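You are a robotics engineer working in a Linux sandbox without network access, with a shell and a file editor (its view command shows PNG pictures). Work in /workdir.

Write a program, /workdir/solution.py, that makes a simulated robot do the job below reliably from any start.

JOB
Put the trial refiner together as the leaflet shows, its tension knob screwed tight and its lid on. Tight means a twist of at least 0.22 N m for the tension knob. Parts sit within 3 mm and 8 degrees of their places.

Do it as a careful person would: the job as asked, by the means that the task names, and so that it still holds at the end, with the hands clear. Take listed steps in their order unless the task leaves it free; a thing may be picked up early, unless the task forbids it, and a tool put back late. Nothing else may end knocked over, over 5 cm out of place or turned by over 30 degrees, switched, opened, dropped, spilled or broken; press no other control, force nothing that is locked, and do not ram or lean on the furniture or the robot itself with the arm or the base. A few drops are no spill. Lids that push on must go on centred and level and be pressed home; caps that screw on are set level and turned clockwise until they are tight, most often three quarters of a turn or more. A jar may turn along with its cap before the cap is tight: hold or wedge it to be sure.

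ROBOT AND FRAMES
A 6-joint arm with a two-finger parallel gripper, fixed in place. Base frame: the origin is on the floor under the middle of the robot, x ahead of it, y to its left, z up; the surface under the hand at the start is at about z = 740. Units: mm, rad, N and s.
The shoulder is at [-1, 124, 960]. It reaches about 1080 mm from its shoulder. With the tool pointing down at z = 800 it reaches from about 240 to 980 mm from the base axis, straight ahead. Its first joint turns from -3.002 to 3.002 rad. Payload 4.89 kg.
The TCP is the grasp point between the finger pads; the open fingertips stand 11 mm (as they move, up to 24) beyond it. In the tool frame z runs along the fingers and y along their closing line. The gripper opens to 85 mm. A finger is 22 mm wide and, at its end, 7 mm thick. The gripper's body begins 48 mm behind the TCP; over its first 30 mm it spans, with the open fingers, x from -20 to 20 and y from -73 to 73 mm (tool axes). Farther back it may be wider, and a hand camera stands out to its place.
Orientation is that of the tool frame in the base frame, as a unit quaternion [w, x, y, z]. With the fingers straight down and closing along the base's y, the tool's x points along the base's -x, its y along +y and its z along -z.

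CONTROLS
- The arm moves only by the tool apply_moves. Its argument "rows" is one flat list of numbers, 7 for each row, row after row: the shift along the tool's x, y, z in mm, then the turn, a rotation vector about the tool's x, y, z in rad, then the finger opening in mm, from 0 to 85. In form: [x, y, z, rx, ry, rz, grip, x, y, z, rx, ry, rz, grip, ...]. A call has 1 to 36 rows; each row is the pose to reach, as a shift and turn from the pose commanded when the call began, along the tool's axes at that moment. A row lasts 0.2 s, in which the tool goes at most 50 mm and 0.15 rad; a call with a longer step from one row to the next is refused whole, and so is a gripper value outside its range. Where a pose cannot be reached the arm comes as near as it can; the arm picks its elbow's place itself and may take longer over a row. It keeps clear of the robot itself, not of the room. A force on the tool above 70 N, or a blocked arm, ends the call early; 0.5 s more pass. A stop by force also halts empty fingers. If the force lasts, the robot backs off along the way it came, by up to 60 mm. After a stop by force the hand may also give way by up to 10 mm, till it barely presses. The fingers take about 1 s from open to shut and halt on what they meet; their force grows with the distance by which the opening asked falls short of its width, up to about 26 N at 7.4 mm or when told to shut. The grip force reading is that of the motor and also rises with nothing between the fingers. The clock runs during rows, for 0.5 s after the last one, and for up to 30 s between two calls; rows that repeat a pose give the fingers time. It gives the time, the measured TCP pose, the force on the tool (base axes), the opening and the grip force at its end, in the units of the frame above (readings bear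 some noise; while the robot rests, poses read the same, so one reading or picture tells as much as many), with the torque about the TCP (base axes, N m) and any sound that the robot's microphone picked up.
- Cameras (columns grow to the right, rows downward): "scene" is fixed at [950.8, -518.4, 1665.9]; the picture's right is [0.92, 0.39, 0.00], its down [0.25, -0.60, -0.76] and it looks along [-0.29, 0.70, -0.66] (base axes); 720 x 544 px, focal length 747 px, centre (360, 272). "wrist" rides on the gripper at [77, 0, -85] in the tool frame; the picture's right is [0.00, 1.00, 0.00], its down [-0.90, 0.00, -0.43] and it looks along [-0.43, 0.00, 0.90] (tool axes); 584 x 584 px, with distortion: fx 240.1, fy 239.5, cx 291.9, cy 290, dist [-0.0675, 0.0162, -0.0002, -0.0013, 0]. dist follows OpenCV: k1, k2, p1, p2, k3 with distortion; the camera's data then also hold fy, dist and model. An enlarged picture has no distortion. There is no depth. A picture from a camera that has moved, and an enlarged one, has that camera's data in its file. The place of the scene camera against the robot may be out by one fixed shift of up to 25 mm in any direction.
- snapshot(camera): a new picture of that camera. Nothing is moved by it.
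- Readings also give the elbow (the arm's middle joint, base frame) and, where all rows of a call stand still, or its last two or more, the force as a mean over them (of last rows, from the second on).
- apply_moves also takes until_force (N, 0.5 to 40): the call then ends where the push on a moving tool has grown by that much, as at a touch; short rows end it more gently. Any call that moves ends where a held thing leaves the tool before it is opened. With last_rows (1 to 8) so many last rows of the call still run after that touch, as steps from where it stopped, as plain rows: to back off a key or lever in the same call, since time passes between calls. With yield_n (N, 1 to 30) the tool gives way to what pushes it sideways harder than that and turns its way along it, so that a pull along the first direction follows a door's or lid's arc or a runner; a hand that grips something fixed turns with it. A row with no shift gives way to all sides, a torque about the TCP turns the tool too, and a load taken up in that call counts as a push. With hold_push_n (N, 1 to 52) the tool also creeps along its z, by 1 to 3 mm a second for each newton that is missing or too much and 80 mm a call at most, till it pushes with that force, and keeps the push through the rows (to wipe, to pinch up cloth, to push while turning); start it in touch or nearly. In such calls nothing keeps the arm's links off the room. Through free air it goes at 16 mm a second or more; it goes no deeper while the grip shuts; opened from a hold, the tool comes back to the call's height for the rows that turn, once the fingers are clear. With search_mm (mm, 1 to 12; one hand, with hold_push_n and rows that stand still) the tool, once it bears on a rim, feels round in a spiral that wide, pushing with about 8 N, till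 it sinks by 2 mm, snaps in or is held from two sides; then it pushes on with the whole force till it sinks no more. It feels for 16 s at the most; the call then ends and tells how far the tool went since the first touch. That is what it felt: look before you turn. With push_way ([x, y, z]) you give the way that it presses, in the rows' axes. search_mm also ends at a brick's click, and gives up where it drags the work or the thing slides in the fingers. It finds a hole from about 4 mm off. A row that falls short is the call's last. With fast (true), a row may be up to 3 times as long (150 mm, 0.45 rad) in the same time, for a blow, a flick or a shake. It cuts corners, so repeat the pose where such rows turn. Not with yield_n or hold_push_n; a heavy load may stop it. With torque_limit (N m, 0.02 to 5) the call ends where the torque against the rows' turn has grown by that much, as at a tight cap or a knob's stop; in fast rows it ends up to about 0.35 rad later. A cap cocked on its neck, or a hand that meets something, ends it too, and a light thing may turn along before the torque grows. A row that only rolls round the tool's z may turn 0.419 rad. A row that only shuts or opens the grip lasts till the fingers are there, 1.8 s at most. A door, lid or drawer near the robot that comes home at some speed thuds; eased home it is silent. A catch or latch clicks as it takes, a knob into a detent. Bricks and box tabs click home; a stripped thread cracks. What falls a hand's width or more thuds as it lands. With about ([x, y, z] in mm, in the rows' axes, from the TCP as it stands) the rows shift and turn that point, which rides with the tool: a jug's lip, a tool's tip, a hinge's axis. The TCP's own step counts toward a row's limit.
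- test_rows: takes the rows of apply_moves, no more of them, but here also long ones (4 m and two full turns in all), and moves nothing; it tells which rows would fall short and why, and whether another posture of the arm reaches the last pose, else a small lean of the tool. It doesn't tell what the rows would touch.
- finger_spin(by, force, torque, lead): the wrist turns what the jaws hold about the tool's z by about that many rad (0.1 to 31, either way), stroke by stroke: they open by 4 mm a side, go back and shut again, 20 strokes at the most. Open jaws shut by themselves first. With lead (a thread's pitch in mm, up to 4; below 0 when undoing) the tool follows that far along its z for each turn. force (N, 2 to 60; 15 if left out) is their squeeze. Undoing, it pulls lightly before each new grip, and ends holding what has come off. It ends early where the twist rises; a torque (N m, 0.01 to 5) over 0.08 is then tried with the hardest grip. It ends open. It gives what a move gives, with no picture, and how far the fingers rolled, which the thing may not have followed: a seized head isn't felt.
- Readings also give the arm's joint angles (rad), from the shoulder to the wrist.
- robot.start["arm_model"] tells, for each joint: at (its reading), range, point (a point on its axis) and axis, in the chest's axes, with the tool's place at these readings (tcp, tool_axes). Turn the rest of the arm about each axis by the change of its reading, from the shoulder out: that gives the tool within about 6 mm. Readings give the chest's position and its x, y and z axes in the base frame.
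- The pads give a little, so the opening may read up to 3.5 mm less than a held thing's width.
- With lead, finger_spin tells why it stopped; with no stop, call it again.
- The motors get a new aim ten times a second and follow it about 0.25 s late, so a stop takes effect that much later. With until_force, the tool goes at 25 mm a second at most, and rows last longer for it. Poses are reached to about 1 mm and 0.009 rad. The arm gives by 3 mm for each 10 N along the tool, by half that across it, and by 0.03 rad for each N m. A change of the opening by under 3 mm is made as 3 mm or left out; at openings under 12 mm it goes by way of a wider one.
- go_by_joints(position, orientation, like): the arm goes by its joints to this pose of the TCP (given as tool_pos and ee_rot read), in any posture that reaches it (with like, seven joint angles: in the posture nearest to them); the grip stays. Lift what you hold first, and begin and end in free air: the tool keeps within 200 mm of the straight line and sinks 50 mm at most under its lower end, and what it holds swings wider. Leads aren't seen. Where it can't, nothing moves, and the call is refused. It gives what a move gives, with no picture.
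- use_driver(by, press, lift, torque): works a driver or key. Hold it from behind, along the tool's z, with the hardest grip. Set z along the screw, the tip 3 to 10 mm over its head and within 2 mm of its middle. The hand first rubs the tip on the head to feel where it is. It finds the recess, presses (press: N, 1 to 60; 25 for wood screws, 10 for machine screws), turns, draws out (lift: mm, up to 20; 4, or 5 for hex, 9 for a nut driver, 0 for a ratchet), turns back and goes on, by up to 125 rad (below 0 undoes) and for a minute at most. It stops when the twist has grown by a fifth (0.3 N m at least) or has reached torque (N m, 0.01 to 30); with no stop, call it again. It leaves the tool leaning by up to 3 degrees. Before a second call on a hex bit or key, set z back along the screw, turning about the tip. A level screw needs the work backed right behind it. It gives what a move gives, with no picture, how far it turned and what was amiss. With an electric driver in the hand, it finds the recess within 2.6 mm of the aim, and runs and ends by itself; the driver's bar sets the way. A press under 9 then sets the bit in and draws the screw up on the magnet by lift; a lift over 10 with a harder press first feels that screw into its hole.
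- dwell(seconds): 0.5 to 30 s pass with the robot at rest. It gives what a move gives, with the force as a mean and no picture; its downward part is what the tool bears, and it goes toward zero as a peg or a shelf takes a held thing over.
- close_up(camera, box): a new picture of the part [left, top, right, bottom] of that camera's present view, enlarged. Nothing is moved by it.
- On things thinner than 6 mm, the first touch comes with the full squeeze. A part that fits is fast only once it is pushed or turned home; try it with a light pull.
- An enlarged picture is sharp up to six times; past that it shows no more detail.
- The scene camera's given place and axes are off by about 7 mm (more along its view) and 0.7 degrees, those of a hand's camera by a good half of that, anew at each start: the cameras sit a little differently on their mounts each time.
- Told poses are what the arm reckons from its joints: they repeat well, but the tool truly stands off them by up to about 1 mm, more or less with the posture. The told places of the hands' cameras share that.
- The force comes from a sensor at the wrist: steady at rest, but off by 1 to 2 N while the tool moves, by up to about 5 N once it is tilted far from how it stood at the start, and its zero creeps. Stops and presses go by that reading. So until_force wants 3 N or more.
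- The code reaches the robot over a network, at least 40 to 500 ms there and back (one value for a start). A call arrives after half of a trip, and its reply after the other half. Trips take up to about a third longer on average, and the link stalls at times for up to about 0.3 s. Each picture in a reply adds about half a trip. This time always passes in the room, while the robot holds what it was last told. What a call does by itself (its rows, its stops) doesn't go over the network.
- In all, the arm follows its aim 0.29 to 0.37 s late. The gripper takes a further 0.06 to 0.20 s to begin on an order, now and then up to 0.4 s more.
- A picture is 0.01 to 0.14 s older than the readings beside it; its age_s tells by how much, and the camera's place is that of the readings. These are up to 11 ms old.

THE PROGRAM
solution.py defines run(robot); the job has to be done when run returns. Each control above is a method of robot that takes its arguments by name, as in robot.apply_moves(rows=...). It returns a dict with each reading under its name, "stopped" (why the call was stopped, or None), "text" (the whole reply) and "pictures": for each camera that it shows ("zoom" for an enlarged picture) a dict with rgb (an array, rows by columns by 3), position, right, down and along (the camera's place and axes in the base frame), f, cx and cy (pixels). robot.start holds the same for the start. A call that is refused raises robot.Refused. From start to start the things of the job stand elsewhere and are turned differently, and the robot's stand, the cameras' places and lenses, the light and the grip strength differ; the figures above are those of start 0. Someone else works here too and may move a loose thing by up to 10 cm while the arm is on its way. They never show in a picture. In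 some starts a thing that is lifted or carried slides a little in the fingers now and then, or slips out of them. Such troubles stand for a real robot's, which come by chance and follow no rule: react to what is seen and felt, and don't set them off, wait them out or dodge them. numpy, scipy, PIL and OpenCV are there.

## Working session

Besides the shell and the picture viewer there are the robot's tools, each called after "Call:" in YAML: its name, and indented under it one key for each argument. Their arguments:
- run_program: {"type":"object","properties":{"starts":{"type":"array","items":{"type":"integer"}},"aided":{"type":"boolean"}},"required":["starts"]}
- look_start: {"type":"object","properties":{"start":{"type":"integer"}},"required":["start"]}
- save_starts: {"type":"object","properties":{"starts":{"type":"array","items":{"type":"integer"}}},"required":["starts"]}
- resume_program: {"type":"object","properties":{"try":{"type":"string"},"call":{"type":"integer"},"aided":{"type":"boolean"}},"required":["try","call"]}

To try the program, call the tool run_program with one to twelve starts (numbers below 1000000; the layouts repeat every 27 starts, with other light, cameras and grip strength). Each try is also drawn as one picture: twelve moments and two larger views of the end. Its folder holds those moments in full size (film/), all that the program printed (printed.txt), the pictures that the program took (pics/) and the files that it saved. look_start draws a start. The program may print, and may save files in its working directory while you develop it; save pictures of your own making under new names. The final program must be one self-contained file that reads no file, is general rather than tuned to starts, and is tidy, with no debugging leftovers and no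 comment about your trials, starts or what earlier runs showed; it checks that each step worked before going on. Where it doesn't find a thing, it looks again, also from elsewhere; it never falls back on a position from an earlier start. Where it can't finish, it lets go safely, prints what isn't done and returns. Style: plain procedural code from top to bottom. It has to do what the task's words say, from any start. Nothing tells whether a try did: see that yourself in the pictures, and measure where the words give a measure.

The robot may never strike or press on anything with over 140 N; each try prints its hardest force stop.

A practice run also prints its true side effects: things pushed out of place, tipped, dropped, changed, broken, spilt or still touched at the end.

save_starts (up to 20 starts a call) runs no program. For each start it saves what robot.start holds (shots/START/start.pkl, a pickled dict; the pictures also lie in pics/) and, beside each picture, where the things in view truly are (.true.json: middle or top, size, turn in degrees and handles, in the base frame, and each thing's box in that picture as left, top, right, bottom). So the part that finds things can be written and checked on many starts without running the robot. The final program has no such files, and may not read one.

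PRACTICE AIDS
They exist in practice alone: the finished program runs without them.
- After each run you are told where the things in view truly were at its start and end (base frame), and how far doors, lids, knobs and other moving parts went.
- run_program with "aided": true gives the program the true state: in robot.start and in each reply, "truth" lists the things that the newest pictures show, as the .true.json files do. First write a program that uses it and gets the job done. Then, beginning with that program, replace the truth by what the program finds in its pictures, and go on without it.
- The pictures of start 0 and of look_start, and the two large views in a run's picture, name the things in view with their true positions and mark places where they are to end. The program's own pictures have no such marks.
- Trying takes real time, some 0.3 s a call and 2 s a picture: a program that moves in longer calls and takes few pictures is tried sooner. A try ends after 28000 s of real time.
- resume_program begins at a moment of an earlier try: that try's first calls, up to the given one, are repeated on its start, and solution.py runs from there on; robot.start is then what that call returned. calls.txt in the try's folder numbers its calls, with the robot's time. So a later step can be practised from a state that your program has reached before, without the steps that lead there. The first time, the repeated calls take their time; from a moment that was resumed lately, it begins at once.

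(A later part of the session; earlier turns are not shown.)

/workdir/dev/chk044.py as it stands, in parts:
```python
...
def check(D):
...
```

Call:
run_program:
  starts: [330,331,332,333,334,335,336,337,338,339]
  aided: false

```text
start 330: the program ran to its end; ended at 1186 s after 417 calls; force stops 0; side effects: none; picture: runs/051_start330/film.png
truly, at the start (base frame, mm): trial refiner base middle [509.0, 460.0, 829.0], turned -44.0 degrees; refiner drum middle [239.0, 599.0, 778.0], turned -45.0 degrees; spindle seal middle [191.0, 815.0, 743.0], turned -73.0 degrees; stone carrier middle [619.0, 271.0, 749.0], turned -48.0 degrees; granite roller middle [767.0, 178.0, 770.0], turned -160.0 degrees; drum wiper middle [699.0, 596.0, 746.0], turned -119.0 degrees; granite roller middle [792.0, 64.0, 770.0], turned 78.0 degrees; drum wiper middle [885.0, 148.0, 746.0], turned 104.0 degrees; pressure block middle [971.0, 252.0, 747.0], turned -38.0 degrees; tension spring middle [225.0, 759.0, 753.0], turned -55.0 degrees; spring collar middle [704.0, 135.0, 744.0], turned -156.0 degrees; drum lid middle [440.0, 733.0, 754.0], turned -123.0 degrees; tension knob middle [306.0, 814.0, 755.0], turned 174.0 degrees
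truly, at the end (base frame, mm): trial refiner base middle [509.0, 460.0, 829.0], turned -44.0 degrees; refiner drum middle [508.0, 460.0, 848.0], turned -74.0 degrees; spindle seal middle [509.0, 460.0, 835.0], turned -119.0 degrees; stone carrier middle [509.0, 460.0, 847.0], turned -43.0 degrees; granite roller middle [542.0, 430.0, 850.0], turned 136.0 degrees; drum wiper middle [550.0, 503.0, 848.0], turned 137.0 degrees; granite roller middle [476.0, 493.0, 850.0], turned -43.0 degrees; drum wiper middle [468.0, 418.0, 848.0], turned -44.0 degrees; pressure block middle [509.0, 460.0, 862.0], turned -46.0 degrees; tension spring middle [508.0, 460.0, 882.0], turned -102.0 degrees; spring collar middle [508.0, 460.0, 899.0], turned -128.0 degrees; drum lid middle [509.0, 460.0, 894.0], turned -154.0 degrees; tension knob middle [509.0, 460.0, 918.0], turned 90.0 degrees; draining board middle [778.0, 368.0, 752.0], turned -45.0 degrees
All parts are fitted; the knob bore a twist of 0.45 N m.

start 331: the program ran to its end; ended at 1081 s after 397 calls; force stops 0; side effects: none; picture: runs/051_start331/film.png
truly, at the start (base frame, mm): trial refiner base middle [869.0, 7.0, 829.0], turned 95.0 degrees; refiner drum middle [657.0, 237.0, 778.0], turned 180.0 degrees; spindle seal middle [673.0, 395.0, 743.0], turned 56.0 degrees; stone carrier middle [656.0, -180.0, 749.0], turned 171.0 degrees; granite roller middle [1024.0, -450.0, 770.0], turned -148.0 degrees; drum wiper middle [961.0, -180.0, 746.0], turned -110.0 degrees; granite roller middle [1027.0, -332.0, 770.0], turned -84.0 degrees; drum wiper middle [586.0, -342.0, 746.0], turned 172.0 degrees; pressure block middle [657.0, -361.0, 747.0], turned -109.0 degrees; tension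 spring middle [759.0, 360.0, 753.0], turned 37.0 degrees; spring collar middle [814.0, -518.0, 744.0], turned -123.0 degrees; drum lid middle [893.0, 313.0, 754.0], turned 98.0 degrees; tension knob middle [643.0, 505.0, 755.0], turned -175.0 degrees
truly, at the end (base frame, mm): trial refiner base middle [869.0, 7.0, 829.0], turned 95.0 degrees; refiner drum middle [869.0, 7.0, 848.0], turned 169.0 degrees; spindle seal middle [869.0, 7.0, 835.0], turned 31.0 degrees; stone carrier middle [869.0, 8.0, 847.0], turned 95.0 degrees; granite roller middle [865.0, 53.0, 850.0], turned 94.0 degrees; drum wiper middle [811.0, 3.0, 848.0], turned -85.0 degrees; granite roller middle [873.0, -37.0, 850.0], turned -87.0 degrees; drum wiper middle [929.0, 13.0, 848.0], turned -85.0 degrees; pressure block middle [869.0, 8.0, 862.0], turned -87.0 degrees; tension spring middle [868.0, 8.0, 882.0], turned 9.0 degrees; spring collar middle [868.0, 7.0, 899.0], turned -92.0 degrees; drum lid middle [869.0, 8.0, 894.0], turned 73.0 degrees; tension knob middle [869.0, 7.0, 918.0], turned 101.0 degrees; leaflet middle [1153.0, 3.0, 873.0], turned -97.0 degrees; draining board middle [860.0, -290.0, 752.0], turned -90.0 degrees
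All parts are fitted; the knob bore a twist of 0.47 N m.

start 332: the program ran to its end; ended at 978 s after 385 calls; force stops 0; side effects: none; picture: runs/051_start332/film.png
truly, at the start (base frame, mm): trial refiner base middle [483.0, -384.0, 829.0], turned -45.0 degrees; refiner drum middle [554.0, -119.0, 778.0], turned -130.0 degrees; spindle seal middle [619.0, 55.0, 743.0], turned 144.0 degrees; stone carrier middle [226.0, -419.0, 749.0], turned -135.0 degrees; granite roller middle [107.0, -486.0, 770.0], turned 49.0 degrees; drum wiper middle [401.0, -686.0, 746.0], turned -156.0 degrees; granite roller middle [207.0, -745.0, 770.0], turned 39.0 degrees; drum wiper middle [234.0, -613.0, 752.0], turned -9.0 degrees; pressure block middle [148.0, -595.0, 747.0], turned -22.0 degrees; tension spring middle [707.0, -83.0, 753.0], turned -118.0 degrees; spring collar middle [76.0, -606.0, 744.0], turned 82.0 degrees; drum lid middle [689.0, -293.0, 754.0], turned 135.0 degrees; tension knob middle [894.0, -221.0, 755.0], turned 160.0 degrees; draining board middle [332.0, -601.0, 752.0], turned -135.0 degrees
truly, at the end (base frame, mm): trial refiner base middle [483.0, -384.0, 829.0], turned -45.0 degrees; refiner drum middle [483.0, -383.0, 848.0], turned -160.0 degrees; spindle seal middle [484.0, -384.0, 835.0], turned 97.0 degrees; stone carrier middle [483.0, -384.0, 847.0], turned -46.0 degrees; granite roller middle [451.0, -351.0, 850.0], turned 134.0 degrees; drum wiper middle [441.0, -425.0, 848.0], turned -45.0 degrees; granite roller middle [515.0, -416.0, 850.0], turned 133.0 degrees; drum wiper middle [525.0, -343.0, 848.0], turned -46.0 degrees; pressure block middle [483.0, -384.0, 863.0], turned -46.0 degrees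; tension spring middle [483.0, -384.0, 883.0], turned -174.0 degrees; spring collar middle [484.0, -385.0, 899.0], turned 127.0 degrees; drum lid middle [484.0, -384.0, 894.0], turned 104.0 degrees; tension knob middle [483.0, -384.0, 918.0], turned 65.0 degrees; leaflet middle [705.0, -628.0, 873.0], turned -142.0 degrees; draining board middle [332.0, -601.0, 752.0], turned -135.0 degrees
All parts are fitted; the knob bore a twist of 0.44 N m.

start 333: the program ran to its end; ended at 1177 s after 425 calls; force stops 0; side effects: none; picture: runs/051_start333/film.png
truly, at the start (base frame, mm): trial refiner base middle [516.0, 526.0, 829.0], turned -39.0 degrees; refiner drum middle [305.0, 628.0, 778.0], turned -134.0 degrees; spindle seal middle [277.0, 463.0, 743.0], turned 145.0 degrees; stone carrier middle [573.0, 241.0, 749.0], turned -109.0 degrees; granite roller middle [678.0, 609.0, 770.0], turned -158.0 degrees; drum wiper middle [838.0, 444.0, 746.0], turned -137.0 degrees; granite roller middle [767.0, 31.0, 770.0], turned 149.0 degrees; drum wiper middle [750.0, 534.0, 746.0], turned 153.0 degrees; pressure block middle [792.0, 143.0, 747.0], turned 2.0 degrees; tension spring middle [476.0, 698.0, 753.0], turned -11.0 degrees; spring collar middle [658.0, 367.0, 744.0], turned -40.0 degrees; drum lid middle [495.0, 881.0, 754.0], turned 57.0 degrees; tension knob middle [306.0, 909.0, 755.0], turned 12.0 degrees
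truly, at the end (base frame, mm): trial refiner base middle [516.0, 526.0, 829.0], turned -39.0 degrees; refiner drum middle [516.0, 526.0, 848.0], turned -142.0 degrees; spindle seal middle [516.0, 526.0, 835.0], turned 142.0 degrees; stone carrier middle [517.0, 526.0, 847.0], turned 142.0 degrees; granite roller middle [553.0, 497.0, 850.0], turned -38.0 degrees; drum wiper middle [480.0, 480.0, 848.0], turned 141.0 degrees; granite roller middle [481.0, 554.0, 850.0], turned 140.0 degrees; drum wiper middle [553.0, 572.0, 848.0], turned 142.0 degrees; pressure block middle [517.0, 526.0, 863.0], turned -38.0 degrees; tension spring middle [516.0, 526.0, 883.0], turned 41.0 degrees; spring collar middle [516.0, 525.0, 899.0], turned -19.0 degrees; drum lid middle [516.0, 526.0, 894.0], turned 45.0 degrees; tension knob middle [516.0, 526.0, 918.0], turned -51.0 degrees; leaflet middle [831.0, 702.0, 873.0], turned -47.0 degrees; draining board middle [778.0, 368.0, 752.0], turned -45.0 degrees
All parts are fitted; the knob bore a twist of 0.47 N m.

start 334: the program ran to its end; ended at 1200 s after 447 calls; force stops 0; side effects: none; picture: runs/051_start334/film.png
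truly, at the start (base frame, mm): trial refiner base middle [407.0, 464.0, 829.0], turned -44.0 degrees; refiner drum middle [212.0, 613.0, 778.0], turned 43.0 degrees; spindle seal middle [11.0, 598.0, 743.0], turned -2.0 degrees; stone carrier middle [549.0, 233.0, 749.0], turned -46.0 degrees; granite roller middle [834.0, 355.0, 770.0], turned 130.0 degrees; drum wiper middle [834.0, 236.0, 746.0], turned -114.0 degrees; granite roller middle [612.0, 525.0, 770.0], turned -98.0 degrees; drum wiper middle [763.0, 106.0, 746.0], turned -12.0 degrees; pressure block middle [558.0, 63.0, 747.0], turned -65.0 degrees; tension spring middle [39.0, 754.0, 753.0], turned -51.0 degrees; spring collar middle [621.0, 140.0, 744.0], turned -24.0 degrees; drum lid middle [302.0, 840.0, 754.0], turned 124.0 degrees; tension knob middle [497.0, 677.0, 755.0], turned -44.0 degrees
truly, at the end (base frame, mm): trial refiner base middle [407.0, 464.0, 829.0], turned -44.0 degrees; refiner drum middle [407.0, 463.0, 848.0], turned 14.0 degrees; spindle seal middle [408.0, 464.0, 835.0], turned -20.0 degrees; stone carrier middle [407.0, 464.0, 847.0], turned -44.0 degrees; granite roller middle [439.0, 432.0, 850.0], turned 134.0 degrees; drum wiper middle [366.0, 422.0, 848.0], turned -44.0 degrees; granite roller middle [375.0, 495.0, 850.0], turned 134.0 degrees; drum wiper middle [449.0, 507.0, 848.0], turned -44.0 degrees; pressure block middle [407.0, 464.0, 863.0], turned 135.0 degrees; tension spring middle [407.0, 464.0, 882.0], turned -78.0 degrees; spring collar middle [406.0, 464.0, 899.0], turned 24.0 degrees; drum lid middle [406.0, 464.0, 894.0], turned 114.0 degrees; tension knob middle [407.0, 464.0, 918.0], turned -124.0 degrees; draining board middle [672.0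, 332.0, 752.0], turned -45.0 degrees; leaflet middle [735.0, 660.0, 873.0], turned -44.0 degrees
The block: it has slipped out of the fingers.
All parts are fitted; the knob bore a twist of 0.43 N m.

start 335: the program ran to its end; ended at 1126 s after 388 calls; force stops 0; side effects: none; picture: runs/051_start335/film.png
truly, at the start (base frame, mm): trial refiner base middle [328.0, -481.0, 829.0], turned 45.0 degrees; refiner drum middle [516.0, -298.0, 778.0], turned -148.0 degrees; spindle seal middle [807.0, -265.0, 743.0], turned 141.0 degrees; stone carrier middle [178.0, -630.0, 749.0], turned 143.0 degrees; granite roller middle [305.0, -701.0, 778.0], turned -157.0 degrees; drum wiper middle [387.0, -940.0, 746.0], turned 75.0 degrees; granite roller middle [471.0, -680.0, 770.0], turned 145.0 degrees; drum wiper middle [87.0, -804.0, 746.0], turned -33.0 degrees; pressure block middle [24.0, -684.0, 747.0], turned -133.0 degrees; tension spring middle [595.0, -162.0, 753.0], turned 2.0 degrees; spring collar middle [81.0, -718.0, 744.0], turned -42.0 degrees; drum lid middle [661.0, -476.0, 754.0], turned -137.0 degrees; tension knob middle [679.0, -226.0, 755.0], turned -154.0 degrees
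truly, at the end (base frame, mm): trial refiner base middle [328.0, -481.0, 829.0], turned 45.0 degrees; refiner drum middle [328.0, -481.0, 848.0], turned -178.0 degrees; spindle seal middle [328.0, -481.0, 835.0], turned 93.0 degrees; stone carrier middle [328.0, -481.0, 847.0], turned 45.0 degrees; granite roller middle [296.0, -513.0, 850.0], turned -136.0 degrees; drum wiper middle [286.0, -440.0, 848.0], turned -136.0 degrees; granite roller middle [359.0, -450.0, 850.0], turned 44.0 degrees; drum wiper middle [370.0, -523.0, 848.0], turned -134.0 degrees; pressure block middle [328.0, -482.0, 863.0], turned -136.0 degrees; tension spring middle [328.0, -481.0, 882.0], turned -45.0 degrees; spring collar middle [328.0, -481.0, 899.0], turned -8.0 degrees; drum lid middle [328.0, -480.0, 894.0], turned -174.0 degrees; tension knob middle [328.0, -481.0, 918.0], turned 146.0 degrees; draining board middle [271.0, -790.0, 752.0], turned -136.0 degrees
All parts are fitted; the knob bore a twist of 0.43 N m.

start 336: the program ran to its end; ended at 1163 s after 410 calls; force stops 0; side effects: none; picture: runs/051_start336/film.png
truly, at the start (base frame, mm): trial refiner base middle [589.0, 490.0, 829.0], turned -54.0 degrees; refiner drum middle [362.0, 597.0, 778.0], turned -42.0 degrees; spindle seal middle [225.0, 859.0, 743.0], turned -26.0 degrees; stone carrier middle [671.0, 262.0, 749.0], turned -32.0 degrees; granite roller middle [846.0, 511.0, 770.0], turned 39.0 degrees; drum wiper middle [861.0, 292.0, 754.0], turned 150.0 degrees; granite roller middle [884.0, 177.0, 770.0], turned -155.0 degrees; drum wiper middle [895.0, 401.0, 754.0], turned -64.0 degrees; pressure block middle [790.0, 161.0, 747.0], turned 87.0 degrees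; tension spring middle [369.0, 814.0, 753.0], turned 91.0 degrees; spring collar middle [838.0, 218.0, 744.0], turned 154.0 degrees; drum lid middle [529.0, 766.0, 754.0], turned -36.0 degrees; tension knob middle [267.0, 715.0, 755.0], turned 142.0 degrees
truly, at the end (base frame, mm): trial refiner base middle [589.0, 490.0, 829.0], turned -54.0 degrees; refiner drum middle [588.0, 490.0, 848.0], turned -65.0 degrees; spindle seal middle [589.0, 490.0, 835.0], turned -69.0 degrees; stone carrier middle [588.0, 490.0, 847.0], turned -54.0 degrees; granite roller middle [561.0, 526.0, 850.0], turned -54.0 degrees; drum wiper middle [635.0, 524.0, 848.0], turned -54.0 degrees; granite roller middle [616.0, 454.0, 850.0], turned 125.0 degrees; drum wiper middle [542.0, 455.0, 848.0], turned -54.0 degrees; pressure block middle [589.0, 490.0, 862.0], turned -56.0 degrees; tension spring middle [588.0, 490.0, 882.0], turned 63.0 degrees; spring collar middle [588.0, 489.0, 899.0], turned -170.0 degrees; drum lid middle [588.0, 490.0, 894.0], turned -57.0 degrees; tension knob middle [589.0, 490.0, 918.0], turned 17.0 degrees; draining board middle [849.0, 368.0, 752.0], turned -45.0 degrees; leaflet middle [932.0, 683.0, 873.0], turned -43.0 degrees
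All parts are fitted; the knob bore a twist of 0.42 N m.

start 337: the program ran to its end; ended at 1203 s after 448 calls; force stops 0; side effects: none; picture: runs/051_start337/film.png
truly, at the start (base frame, mm): trial refiner base middle [606.0, 524.0, 829.0], turned -48.0 degrees; refiner drum middle [340.0, 570.0, 778.0], turned -49.0 degrees; spindle seal middle [469.0, 421.0, 743.0], turned -102.0 degrees; stone carrier middle [709.0, 158.0, 749.0], turned -74.0 degrees; granite roller middle [789.0, 403.0, 778.0], turned -151.0 degrees; drum wiper middle [518.0, 353.0, 746.0], turned -97.0 degrees; granite roller middle [932.0, 380.0, 770.0], turned 97.0 degrees; drum wiper middle [685.0, 377.0, 754.0], turned -68.0 degrees; pressure block middle [992.0, 283.0, 747.0], turned 135.0 degrees; tension spring middle [348.0, 753.0, 753.0], turned -62.0 degrees; spring collar middle [827.0, 52.0, 744.0], turned 139.0 degrees; drum lid middle [484.0, 718.0, 754.0], turned -45.0 degrees; tension knob middle [153.0, 771.0, 755.0], turned 67.0 degrees
truly, at the end (base frame, mm): trial refiner base middle [606.0, 524.0, 829.0], turned -48.0 degrees; refiner drum middle [606.0, 524.0, 848.0], turned -70.0 degrees; spindle seal middle [606.0, 524.0, 835.0], turned -64.0 degrees; stone carrier middle [606.0, 523.0, 847.0], turned -48.0 degrees; granite roller middle [576.0, 557.0, 850.0], turned 130.0 degrees; drum wiper middle [562.0, 483.0, 848.0], turned -48.0 degrees; granite roller middle [636.0, 489.0, 850.0], turned -50.0 degrees; drum wiper middle [651.0, 563.0, 848.0], turned -48.0 degrees; pressure block middle [606.0, 523.0, 863.0], turned 132.0 degrees; tension spring middle [605.0, 524.0, 882.0], turned -96.0 degrees; spring collar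 middle [606.0, 524.0, 899.0], turned 163.0 degrees; drum lid middle [606.0, 524.0, 894.0], turned -64.0 degrees; tension knob middle [606.0, 524.0, 918.0], turned -11.0 degrees; leaflet middle [825.0, 710.0, 873.0], turned -43.0 degrees; draining board middle [802.0, 328.0, 752.0], turned -44.0 degrees
The seal: it has slipped out of the fingers.
The seal: it is not where it was measured.
All parts are fitted; the knob bore a twist of 0.42 N m.

start 338: the program ran to its end; ended at 1126 s after 408 calls; force stops 0; side effects: none; picture: runs/051_start338/film.png
truly, at the start (base frame, mm): trial refiner base middle [449.0, 484.0, 829.0], turned 38.0 degrees; refiner drum middle [199.0, 598.0, 778.0], turned -39.0 degrees; spindle seal middle [32.0, 753.0, 743.0], turned 144.0 degrees; stone carrier middle [545.0, 258.0, 749.0], turned -51.0 degrees; granite roller middle [596.0, 119.0, 770.0], turned -143.0 degrees; drum wiper middle [900.0, 245.0, 746.0], turned -132.0 degrees; granite roller middle [751.0, 234.0, 766.0], turned -135.0 degrees; drum wiper middle [722.0, 56.0, 746.0], turned 72.0 degrees; pressure block middle [698.0, 185.0, 747.0], turned -59.0 degrees; tension spring middle [248.0, 823.0, 753.0], turned -173.0 degrees; spring collar middle [757.0, 111.0, 744.0], turned 137.0 degrees; drum lid middle [376.0, 745.0, 754.0], turned -40.0 degrees; tension knob middle [273.0, 892.0, 755.0], turned -177.0 degrees
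truly, at the end (base frame, mm): trial refiner base middle [449.0, 484.0, 829.0], turned 38.0 degrees; refiner drum middle [449.0, 484.0, 848.0], turned -60.0 degrees; spindle seal middle [449.0, 484.0, 835.0], turned 105.0 degrees; stone carrier middle [448.0, 483.0, 847.0], turned 38.0 degrees; granite roller middle [484.0, 510.0, 850.0], turned -143.0 degrees; drum wiper middle [412.0, 530.0, 848.0], turned 38.0 degrees; granite roller middle [412.0, 455.0, 850.0], turned 39.0 degrees; drum wiper middle [486.0, 436.0, 848.0], turned 38.0 degrees; pressure block middle [449.0, 485.0, 863.0], turned 39.0 degrees; tension spring middle [449.0, 484.0, 883.0], turned 151.0 degrees; spring collar middle [448.0, 483.0, 899.0], turned 175.0 degrees; drum lid middle [449.0, 483.0, 894.0], turned -70.0 degrees; tension knob middle [449.0, 484.0, 918.0], turned 144.0 degrees; leaflet middle [735.0, 711.0, 873.0], turned -47.0 degrees; draining board middle [743.0, 380.0, 752.0], turned -40.0 degrees
All parts are fitted; the knob bore a twist of 0.46 N m.

start 339: the program ran to its end; ended at 1055 s after 407 calls; force stops 0; side effects: none; picture: runs/051_start339/film.png
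truly, at the start (base frame, mm): trial refiner base middle [643.0, 468.0, 829.0], turned 133.0 degrees; refiner drum middle [371.0, 561.0, 778.0], turned -143.0 degrees; spindle seal middle [396.0, 838.0, 743.0], turned 51.0 degrees; stone carrier middle [701.0, 231.0, 749.0], turned -47.0 degrees; granite roller middle [919.0, 453.0, 770.0], turned 171.0 degrees; drum wiper middle [972.0, 135.0, 746.0], turned 123.0 degrees; granite roller middle [786.0, 110.0, 770.0], turned 54.0 degrees; drum wiper middle [999.0, 367.0, 746.0], turned -167.0 degrees; pressure block middle [892.0, 156.0, 747.0], turned -168.0 degrees; spring collar middle [875.0, 22.0, 744.0], turned 37.0 degrees; drum lid middle [565.0, 708.0, 754.0], turned -45.0 degrees; tension knob middle [298.0, 768.0, 755.0], turned 23.0 degrees
truly, at the end (base frame, mm): trial refiner base middle [643.0, 468.0, 829.0], turned 133.0 degrees; refiner drum middle [643.0, 468.0, 848.0], turned -160.0 degrees; spindle seal middle [643.0, 468.0, 835.0], turned 17.0 degrees; stone carrier middle [643.0, 468.0, 847.0], turned -48.0 degrees; granite roller middle [613.0, 502.0, 850.0], turned 131.0 degrees; drum wiper middle [687.0, 508.0, 848.0], turned -46.0 degrees; granite roller middle [673.0, 435.0, 850.0], turned -49.0 degrees; drum wiper middle [599.0, 428.0, 848.0], turned 133.0 degrees; pressure block middle [644.0, 468.0, 863.0], turned 132.0 degrees; tension spring middle [643.0, 468.0, 882.0], turned -70.0 degrees; spring collar middle [644.0, 469.0, 899.0], turned 79.0 degrees; drum lid middle [643.0, 468.0, 894.0], turned -63.0 degrees; tension knob middle [643.0, 468.0, 918.0], turned -67.0 degrees; leaflet middle [881.0, 693.0, 873.0], turned -47.0 degrees; draining board middle [884.0, 332.0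, 752.0], turned -45.0 degrees
The roller: it is not where it was measured.
All parts are fitted; the knob bore a twist of 0.49 N m.
```

```bash
cd /workdir; cat > dev/chk051.py <<'E'
from chk044 import check
check({
330:"509 460 829 -44|508 460 848 -74|509 460 835 -119|509 460 847 -43|542 430 850 136|550 503 848 137|476 493 850 -43|468 418 848 -44|509 460 862 -46|508 460 882 -102|508 460 899 -128|509 460 894 -154|509 460 918 90",
331:"869 7 829 95|869 7 848 169|869 7 835 31|869 8 847 95|865 53 850 94|811 3 848 -85|873 -37 850 -87|929 13 848 -85|869 8 862 -87|868 8 882 9|868 7 899 -92|869 8 894 73|869 7 918 101",
332:"483 -384 829 -45|483 -383 848 -160|484 -384 835 97|483 -384 847 -46|451 -351 850 134|441 -425 848 -45|515 -416 850 133|525 -343 848 -46|483 -384 863 -46|483 -384 883 -174|484 -385 899 127|484 -384 894 104|483 -384 918 65",
333:"516 526 829 -39|516 526 848 -142|516 526 835 142|517 526 847 142|553 497 850 -38|480 480 848 141|481 554 850 140|553 572 848 142|517 526 863 -38|516 526 883 41|516 525 899 -19|516 526 894 45|516 526 918 -51",
334:"407 464 829 -44|407 463 848 14|408 464 835 -20|407 464 847 -44|439 432 850 134|366 422 848 -44|375 495 850 134|449 507 848 -44|407 464 863 135|407 464 882 -78|406 464 899 24|406 464 894 114|407 464 918 -124",
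335:"328 -481 829 45|328 -481 848 -178|328 -481 835 93|328 -481 847 45|296 -513 850 -136|286 -440 848 -136|359 -450 850 44|370 -523 848 -134|328 -482 863 -136|328 -481 882 -45|328 -481 899 -8|328 -480 894 -174|328 -481 918 146",
336:"589 490 829 -54|588 490 848 -65|589 490 835 -69|588 490 847 -54|561 526 850 -54|635 524 848 -54|616 454 850 125|542 455 848 -54|589 490 862 -56|588 490 882 63|588 489 899 -170|588 490 894 -57|589 490 918 17",
337:"606 524 829 -48|606 524 848 -70|606 524 835 -64|606 523 847 -48|576 557 850 130|562 483 848 -48|636 489 850 -50|651 563 848 -48|606 523 863 132|605 524 882 -96|606 524 899 163|606 524 894 -64|606 524 918 -11",
338:"449 484 829 38|449 484 848 -60|449 484 835 105|448 483 847 38|484 510 850 -143|412 530 848 38|412 455 850 39|486 436 848 38|449 485 863 39|449 484 883 151|448 483 899 175|449 483 894 -70|449 484 918 144",
339:"643 468 829 133|643 468 848 -160|643 468 835 17|643 468 847 -48|613 502 850 131|687 508 848 -46|673 435 850 -49|599 428 848 133|644 468 863 132|643 468 882 -70|644 469 899 79|643 468 894 -63|643 468 918 -67",
})
E
cd dev; python chk051.py; cd ..; ls runs/051_start330; for s in 330 334 337; do cat runs/051_start$s/printed.txt; done; python - <<'E'
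from PIL import Image
import glob
print(Image.open('runs/051_start330/film.png').size)
print(sorted(glob.glob('runs/051_start330/film/*')))
E
```

```text
330 worst 1.9 mm (roller)  worst 2 deg (block) dru 1.0 sea 0.0 car 0.0 rol 1.4 wip 0.4 rol 1.9 wip 0.7 blo 1.0 spr 1.0 col 1.0 lid 0.0 kno 0.0
331 worst 1.6 mm (wiper)  worst 2 deg (roller) dru 0.0 sea 0.0 car 1.0 rol 1.2 wip 1.6 rol 0.8 wip 1.2 blo 1.4 spr 1.4 col 1.0 lid 1.0 kno 0.0
332 worst 1.4 mm (collar)  worst 2 deg (roller) dru 1.0 sea 1.0 car 0.0 rol 1.2 wip 0.9 rol 0.3 wip 0.9 blo 0.0 spr 1.0 col 1.4 lid 1.0 kno 0.0
333 worst 2.1 mm (roller)  worst 1 deg (wiper) dru 0.0 sea 0.0 car 1.0 rol 2.1 wip 1.3 rol 0.3 wip 0.3 blo 1.0 spr 1.0 col 1.0 lid 0.0 kno 0.0
334 worst 1.0 mm (seal)  worst 2 deg (roller) dru 1.0 sea 1.0 car 0.0 rol 0.8 wip 0.7 rol 0.5 wip 0.9 blo 0.0 spr 0.0 col 1.0 lid 1.0 kno 0.0
335 worst 1.2 mm (roller)  worst 1 deg (wiper) dru 0.0 sea 0.0 car 0.0 rol 0.3 wip 0.9 rol 1.2 wip 0.1 blo 1.0 spr 0.0 col 0.0 lid 1.0 kno 0.0
336 worst 2.2 mm (wiper)  worst 2 deg (block) dru 1.0 sea 0.0 car 1.0 rol 1.6 wip 2.2 rol 0.7 wip 1.0 blo 1.0 spr 1.0 col 1.4 lid 1.0 kno 0.0
337 worst 1.6 mm (roller)  worst 2 deg (roller) dru 0.0 sea 0.0 car 1.0 rol 0.5 wip 1.3 rol 1.6 wip 1.2 blo 1.0 spr 1.0 col 0.0 lid 0.0 kno 0.0
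338 worst 2.0 mm (roller)  worst 1 deg (roller) dru 0.0 sea 0.0 car 1.4 rol 1.8 wip 0.9 rol 2.0 wip 1.4 blo 1.0 spr 1.0 col 1.4 lid 1.0 kno 0.0
339 worst 1.4 mm (collar)  worst 2 deg (roller) dru 0.0 sea 0.0 car 0.0 rol 1.3 wip 0.8 rol 0.7 wip 0.8 blo 1.0 spr 0.0 col 1.4 lid 0.0 kno 0.0
calls.txt
film
film.png
pics
printed.txt
solution.py
All parts are fitted; the knob bore a twist of 0.45 N m.
The block: it has slipped out of the fingers.
All parts are fitted; the knob bore a twist of 0.43 N m.
The seal: it has slipped out of the fingers.
The seal: it is not where it was measured.
All parts are fitted; the knob bore a twist of 0.42 N m.
(1280, 1000)
['runs/051_start330/film/00_0s.png', 'runs/051_start330/film/01_41s.png', 'runs/051_start330/film/02_81s.png', 'runs/051_start330/film/03_124s.png', 'runs/051_start330/film/04_183s.png', 'runs/051_start330/film/05_261s.png', 'runs/051_start330/film/06_371s.png', 'runs/051_start330/film/07_522s.png', 'runs/051_start330/film/08_717s.png', 'runs/051_start330/film/09_843s.png', 'runs/051_start330/film/10_1034s.png', 'runs/051_start330/film/11_1186s.png']
```

View /workdir/runs/051_start334/film.png

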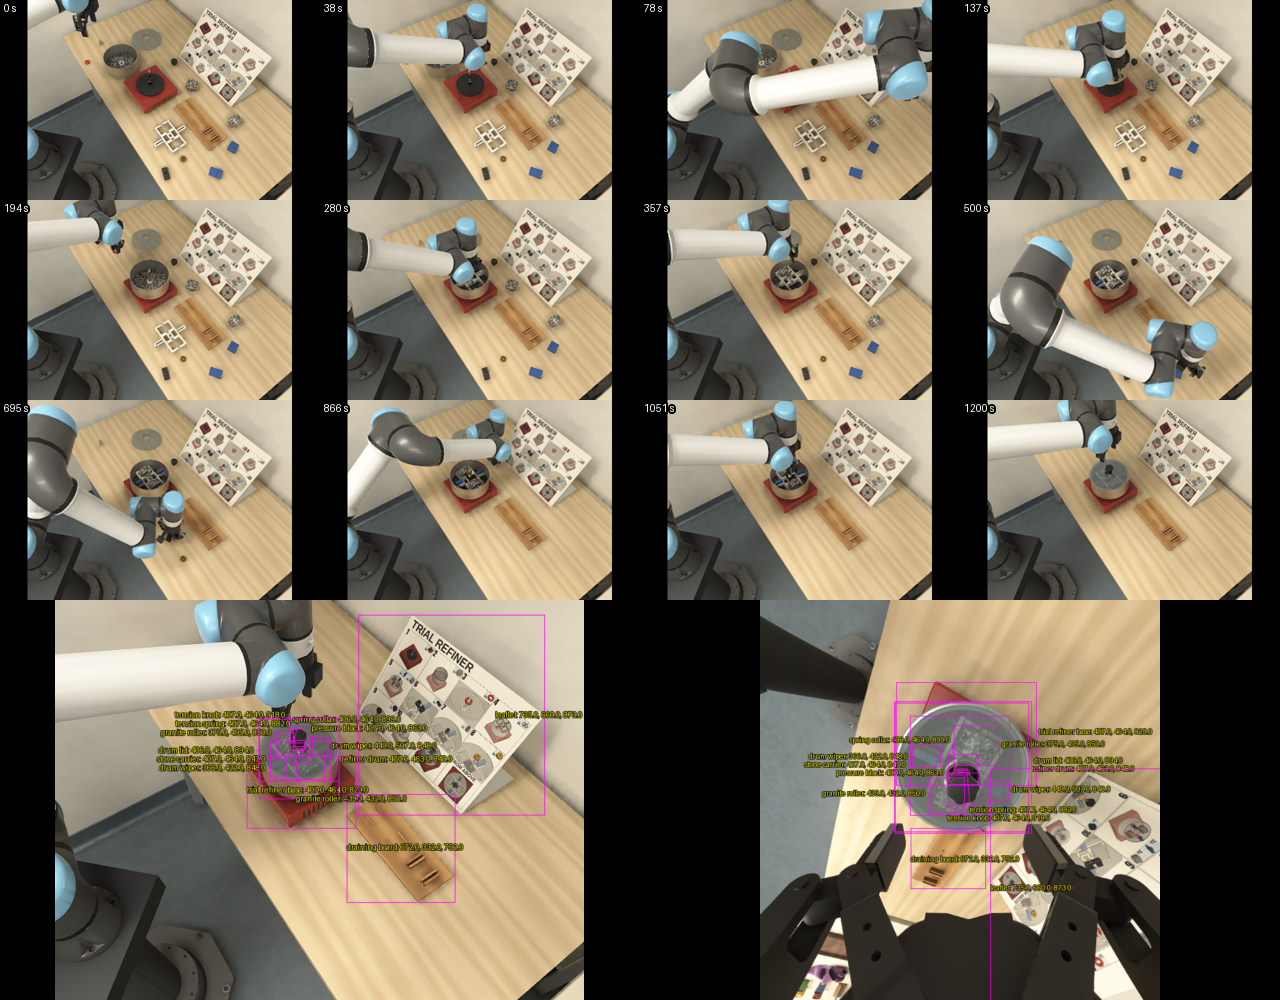

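```bash
cd /workdir; for r in 040 041 042 043 044 045 046 047 048 049 050 051; do n=0; s=0; k=0; for d in runs/${r}_start*; do [ -f $d/printed.txt ] || continue; n=$((n+1)); c=$(grep -c "slipped" $d/printed.txt); s=$((s+c)); [ $c -gt 0 ] && k=$((k+1)); done; echo "run $r: starts $n, slips $s, starts with a slip $k"; done; echo; grep -h "slipped" runs/04[4-69]_start*/printed.txt | sort | uniq -c; echo; diff dev/core_v10.py dev/core_v11.py 2>/dev/null | head -120; ls dev/core_v*
```

```text
run 040: starts 1, slips 0, starts with a slip 0
run 041: starts 1, slips 0, starts with a slip 0
run 042: starts 1, slips 0, starts with a slip 0
run 043: starts 8, slips 11, starts with a slip 4
run 044: starts 12, slips 2, starts with a slip 1
run 045: starts 8, slips 6, starts with a slip 4
run 046: starts 7, slips 8, starts with a slip 4
run 047: starts 1, slips 0, starts with a slip 0
run 048: starts 1, slips 0, starts with a slip 0
run 049: starts 6, slips 11, starts with a slip 5
run 050: starts 8, slips 1, starts with a slip 1
run 051: starts 10, slips 2, starts with a slip 2

      5 The block: it has slipped out of the fingers.
      3 The carrier: it has slipped out of the fingers.
      1 The collar: it has slipped out of the fingers.
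      2 The knob: it has slipped out of the fingers.
      1 The lid: it has slipped out of the fingers.
      5 The roller: it has slipped out of the fingers.
      5 The seal: it has slipped out of the fingers.
      1 The spring: it has slipped out of the fingers.
      4 The wiper: it has slipped out of the fingers.

770c770
<     A part that had to be put back is laid on a free spot too, where it lies level and is measured best.
---
>     A part whose pose is unsure is laid on a free spot too, where it lies level and is measured best.
774c774
<     if direct and not S['put_back']:
---
>     if direct and not S['unsure']:
844,845c844,845
< def travel(goal):
<     """Go up, across at the lowest free height, and down to a pose."""
---
> def cross(goal):
>     """Go up, and across at the lowest free height until the hand is over a pose."""
857a858,861
> 
> 
> def travel(goal):
>     cross(goal)
860a865,873
> def carry(goal):
>     """Travel with the held part to a pose over the refiner, staying low until the base is near."""
>     way, last = norm((S['aim'] - S['base'])[:2, 3]), 165 + radius(SHAPES[S['held']['kind']])
>     if way > last + 80:
>         foot = between(S['aim'], goal, 1 - last / way)
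>         cross(shift(z=(S['aim'] - foot)[2, 3]) @ foot)
>     travel(goal)
> 
> 
1116c1129
<     S['held'], S['put_back'] = dict(kind=kind, width=job['width'], held=held, taken_at=take), False
---
>     S['held'], S['unsure'] = dict(kind=kind, width=job['width'], held=held, taken_at=take), False
1133c1146,1147
<     if max(support, better) < 0.33 or kind == 'wiper' and better > support + 0.3:
---
>     least = 0.55 if kind in ('block', 'spring', 'collar', 'knob') else 0.33
>     if max(support, better) < least or kind == 'wiper' and better > support + 0.3:
1170c1184
<         travel(shift(z=hover) @ seat @ inv(S['held']['held']))
---
>         carry(shift(z=hover) @ seat @ inv(S['held']['held']))
1188c1202,1203
<         if height_over(seat) < enough:
---
>         beside_spindle = kind == 'knob' and height_over(seat) < -enough
>         if height_over(seat) < enough and not beside_spindle:
1212c1227
<         held['width'], S['put_back'] = S['width'], True
---
>         held['width'], S['unsure'] = S['width'], True
1300c1315
<         if spin(2):
---
>         if spin(2) and S['width'] > 20:
1302c1317
<         if S['twist'] > TIGHT:
---
>         if S['twist'] > TIGHT or S['width'] < 20:
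1347a1363,1365
>     on_free_spot = any(norm((pose[:3, 3] - spot)[:2]) < 20 for spot in S['spots'])
>     if support < 0.5 and kind != 'lid' and not on_free_spot:
>         S['unsure'] = True
1415c1433
<              missed=np.eye(4), put_back=False, fixtures=[], fitted=[], loose=[], spots=[], doubts=[], failed=[], disturbed=set())
---
>              missed=np.eye(4), unsure=False, fixtures=[], fitted=[], loose=[], spots=[], doubts=[], failed=[], disturbed=set())
dev/core_v10.py
dev/core_v11.py
dev/core_v4.py
dev/core_v5b.py
dev/core_v6.py
dev/core_v7.py
dev/core_v8.py
dev/core_v9.py
```

```bash
cd /workdir; python - <<'E'
from PIL import Image
import glob
ims=[]
for s in range(330,340):
    f=sorted(glob.glob(f'runs/051_start{s}/film/*'))[-1]
    ims.append(Image.open(f).convert('RGB'))
print(ims[0].size)
w,h=480,363
sheet=Image.new('RGB',(w*4,h*3))
for k,im in enumerate(ims): sheet.paste(im.resize((w,h)),(k%4*w,k//4*h))
sheet.save('/tmp/ends051.png')
E
```

```text
(640, 400)
```

View /tmp/ends051.png

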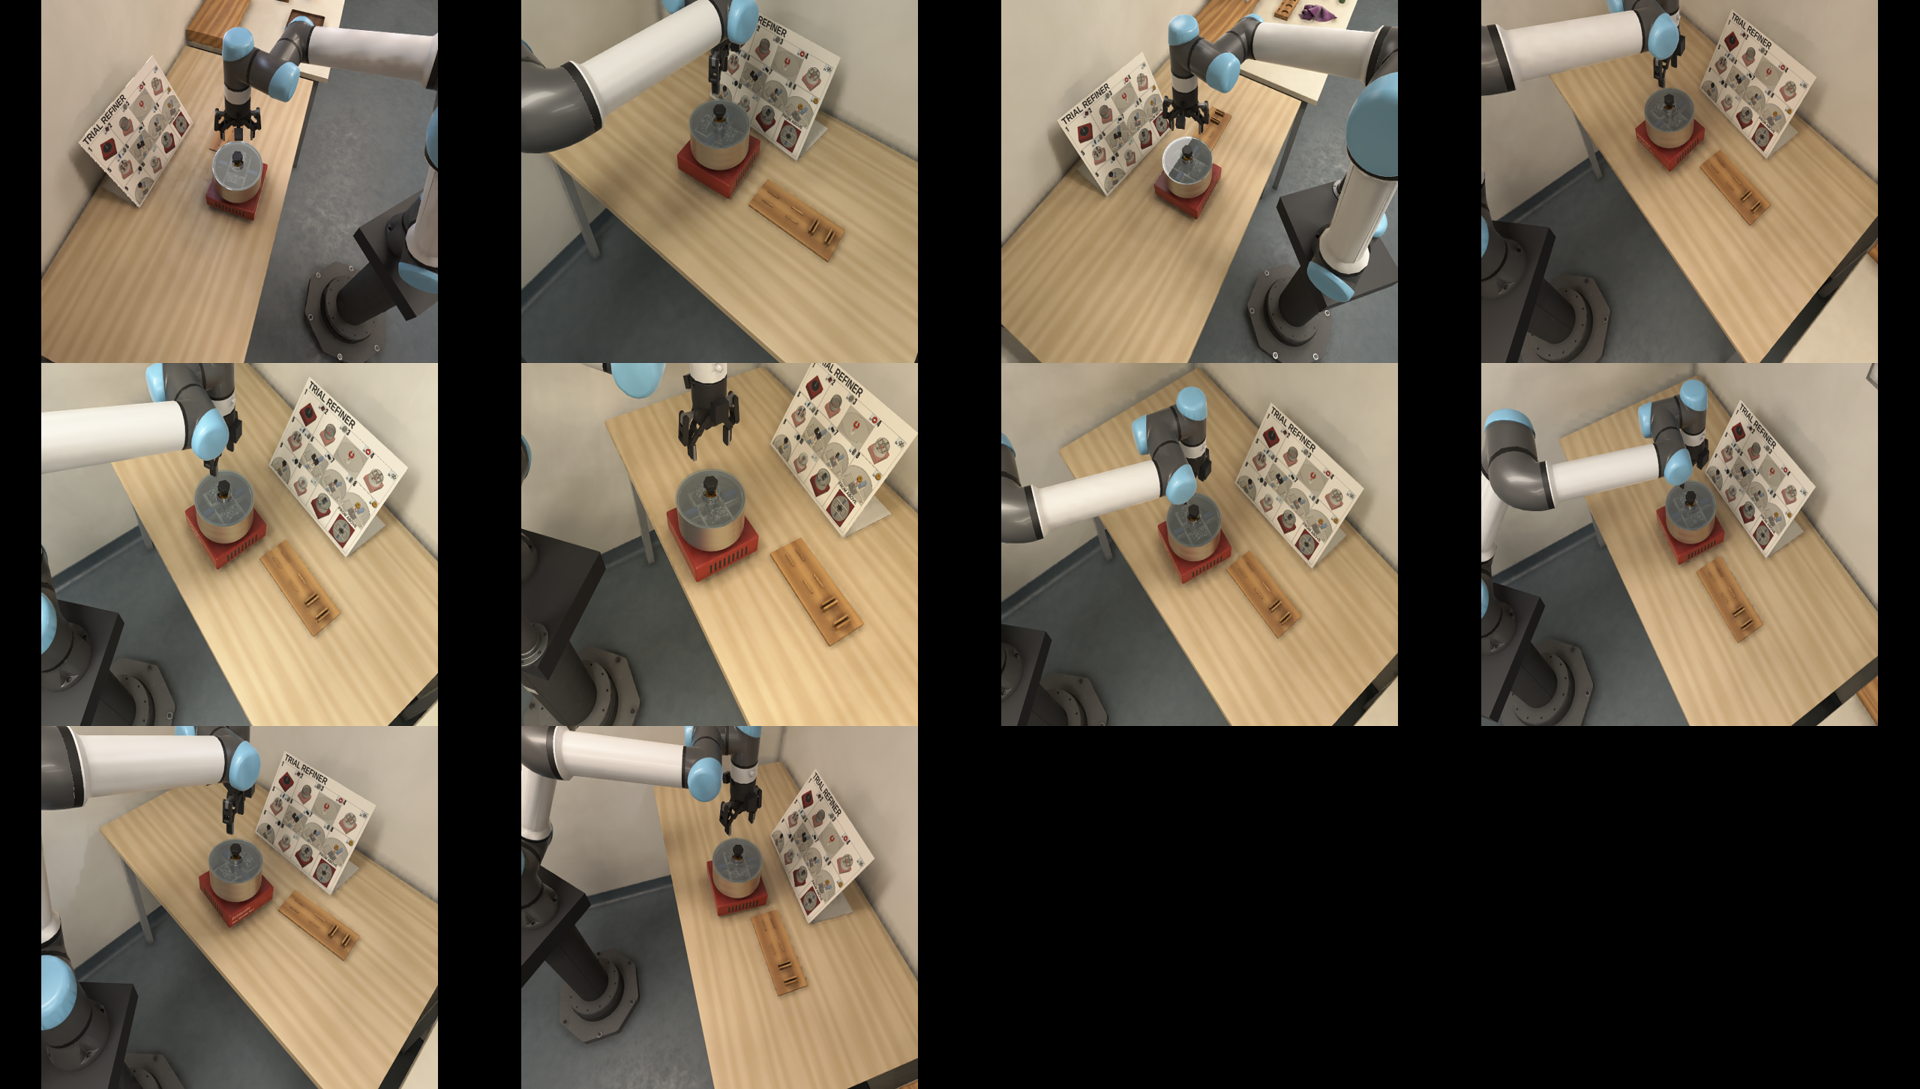

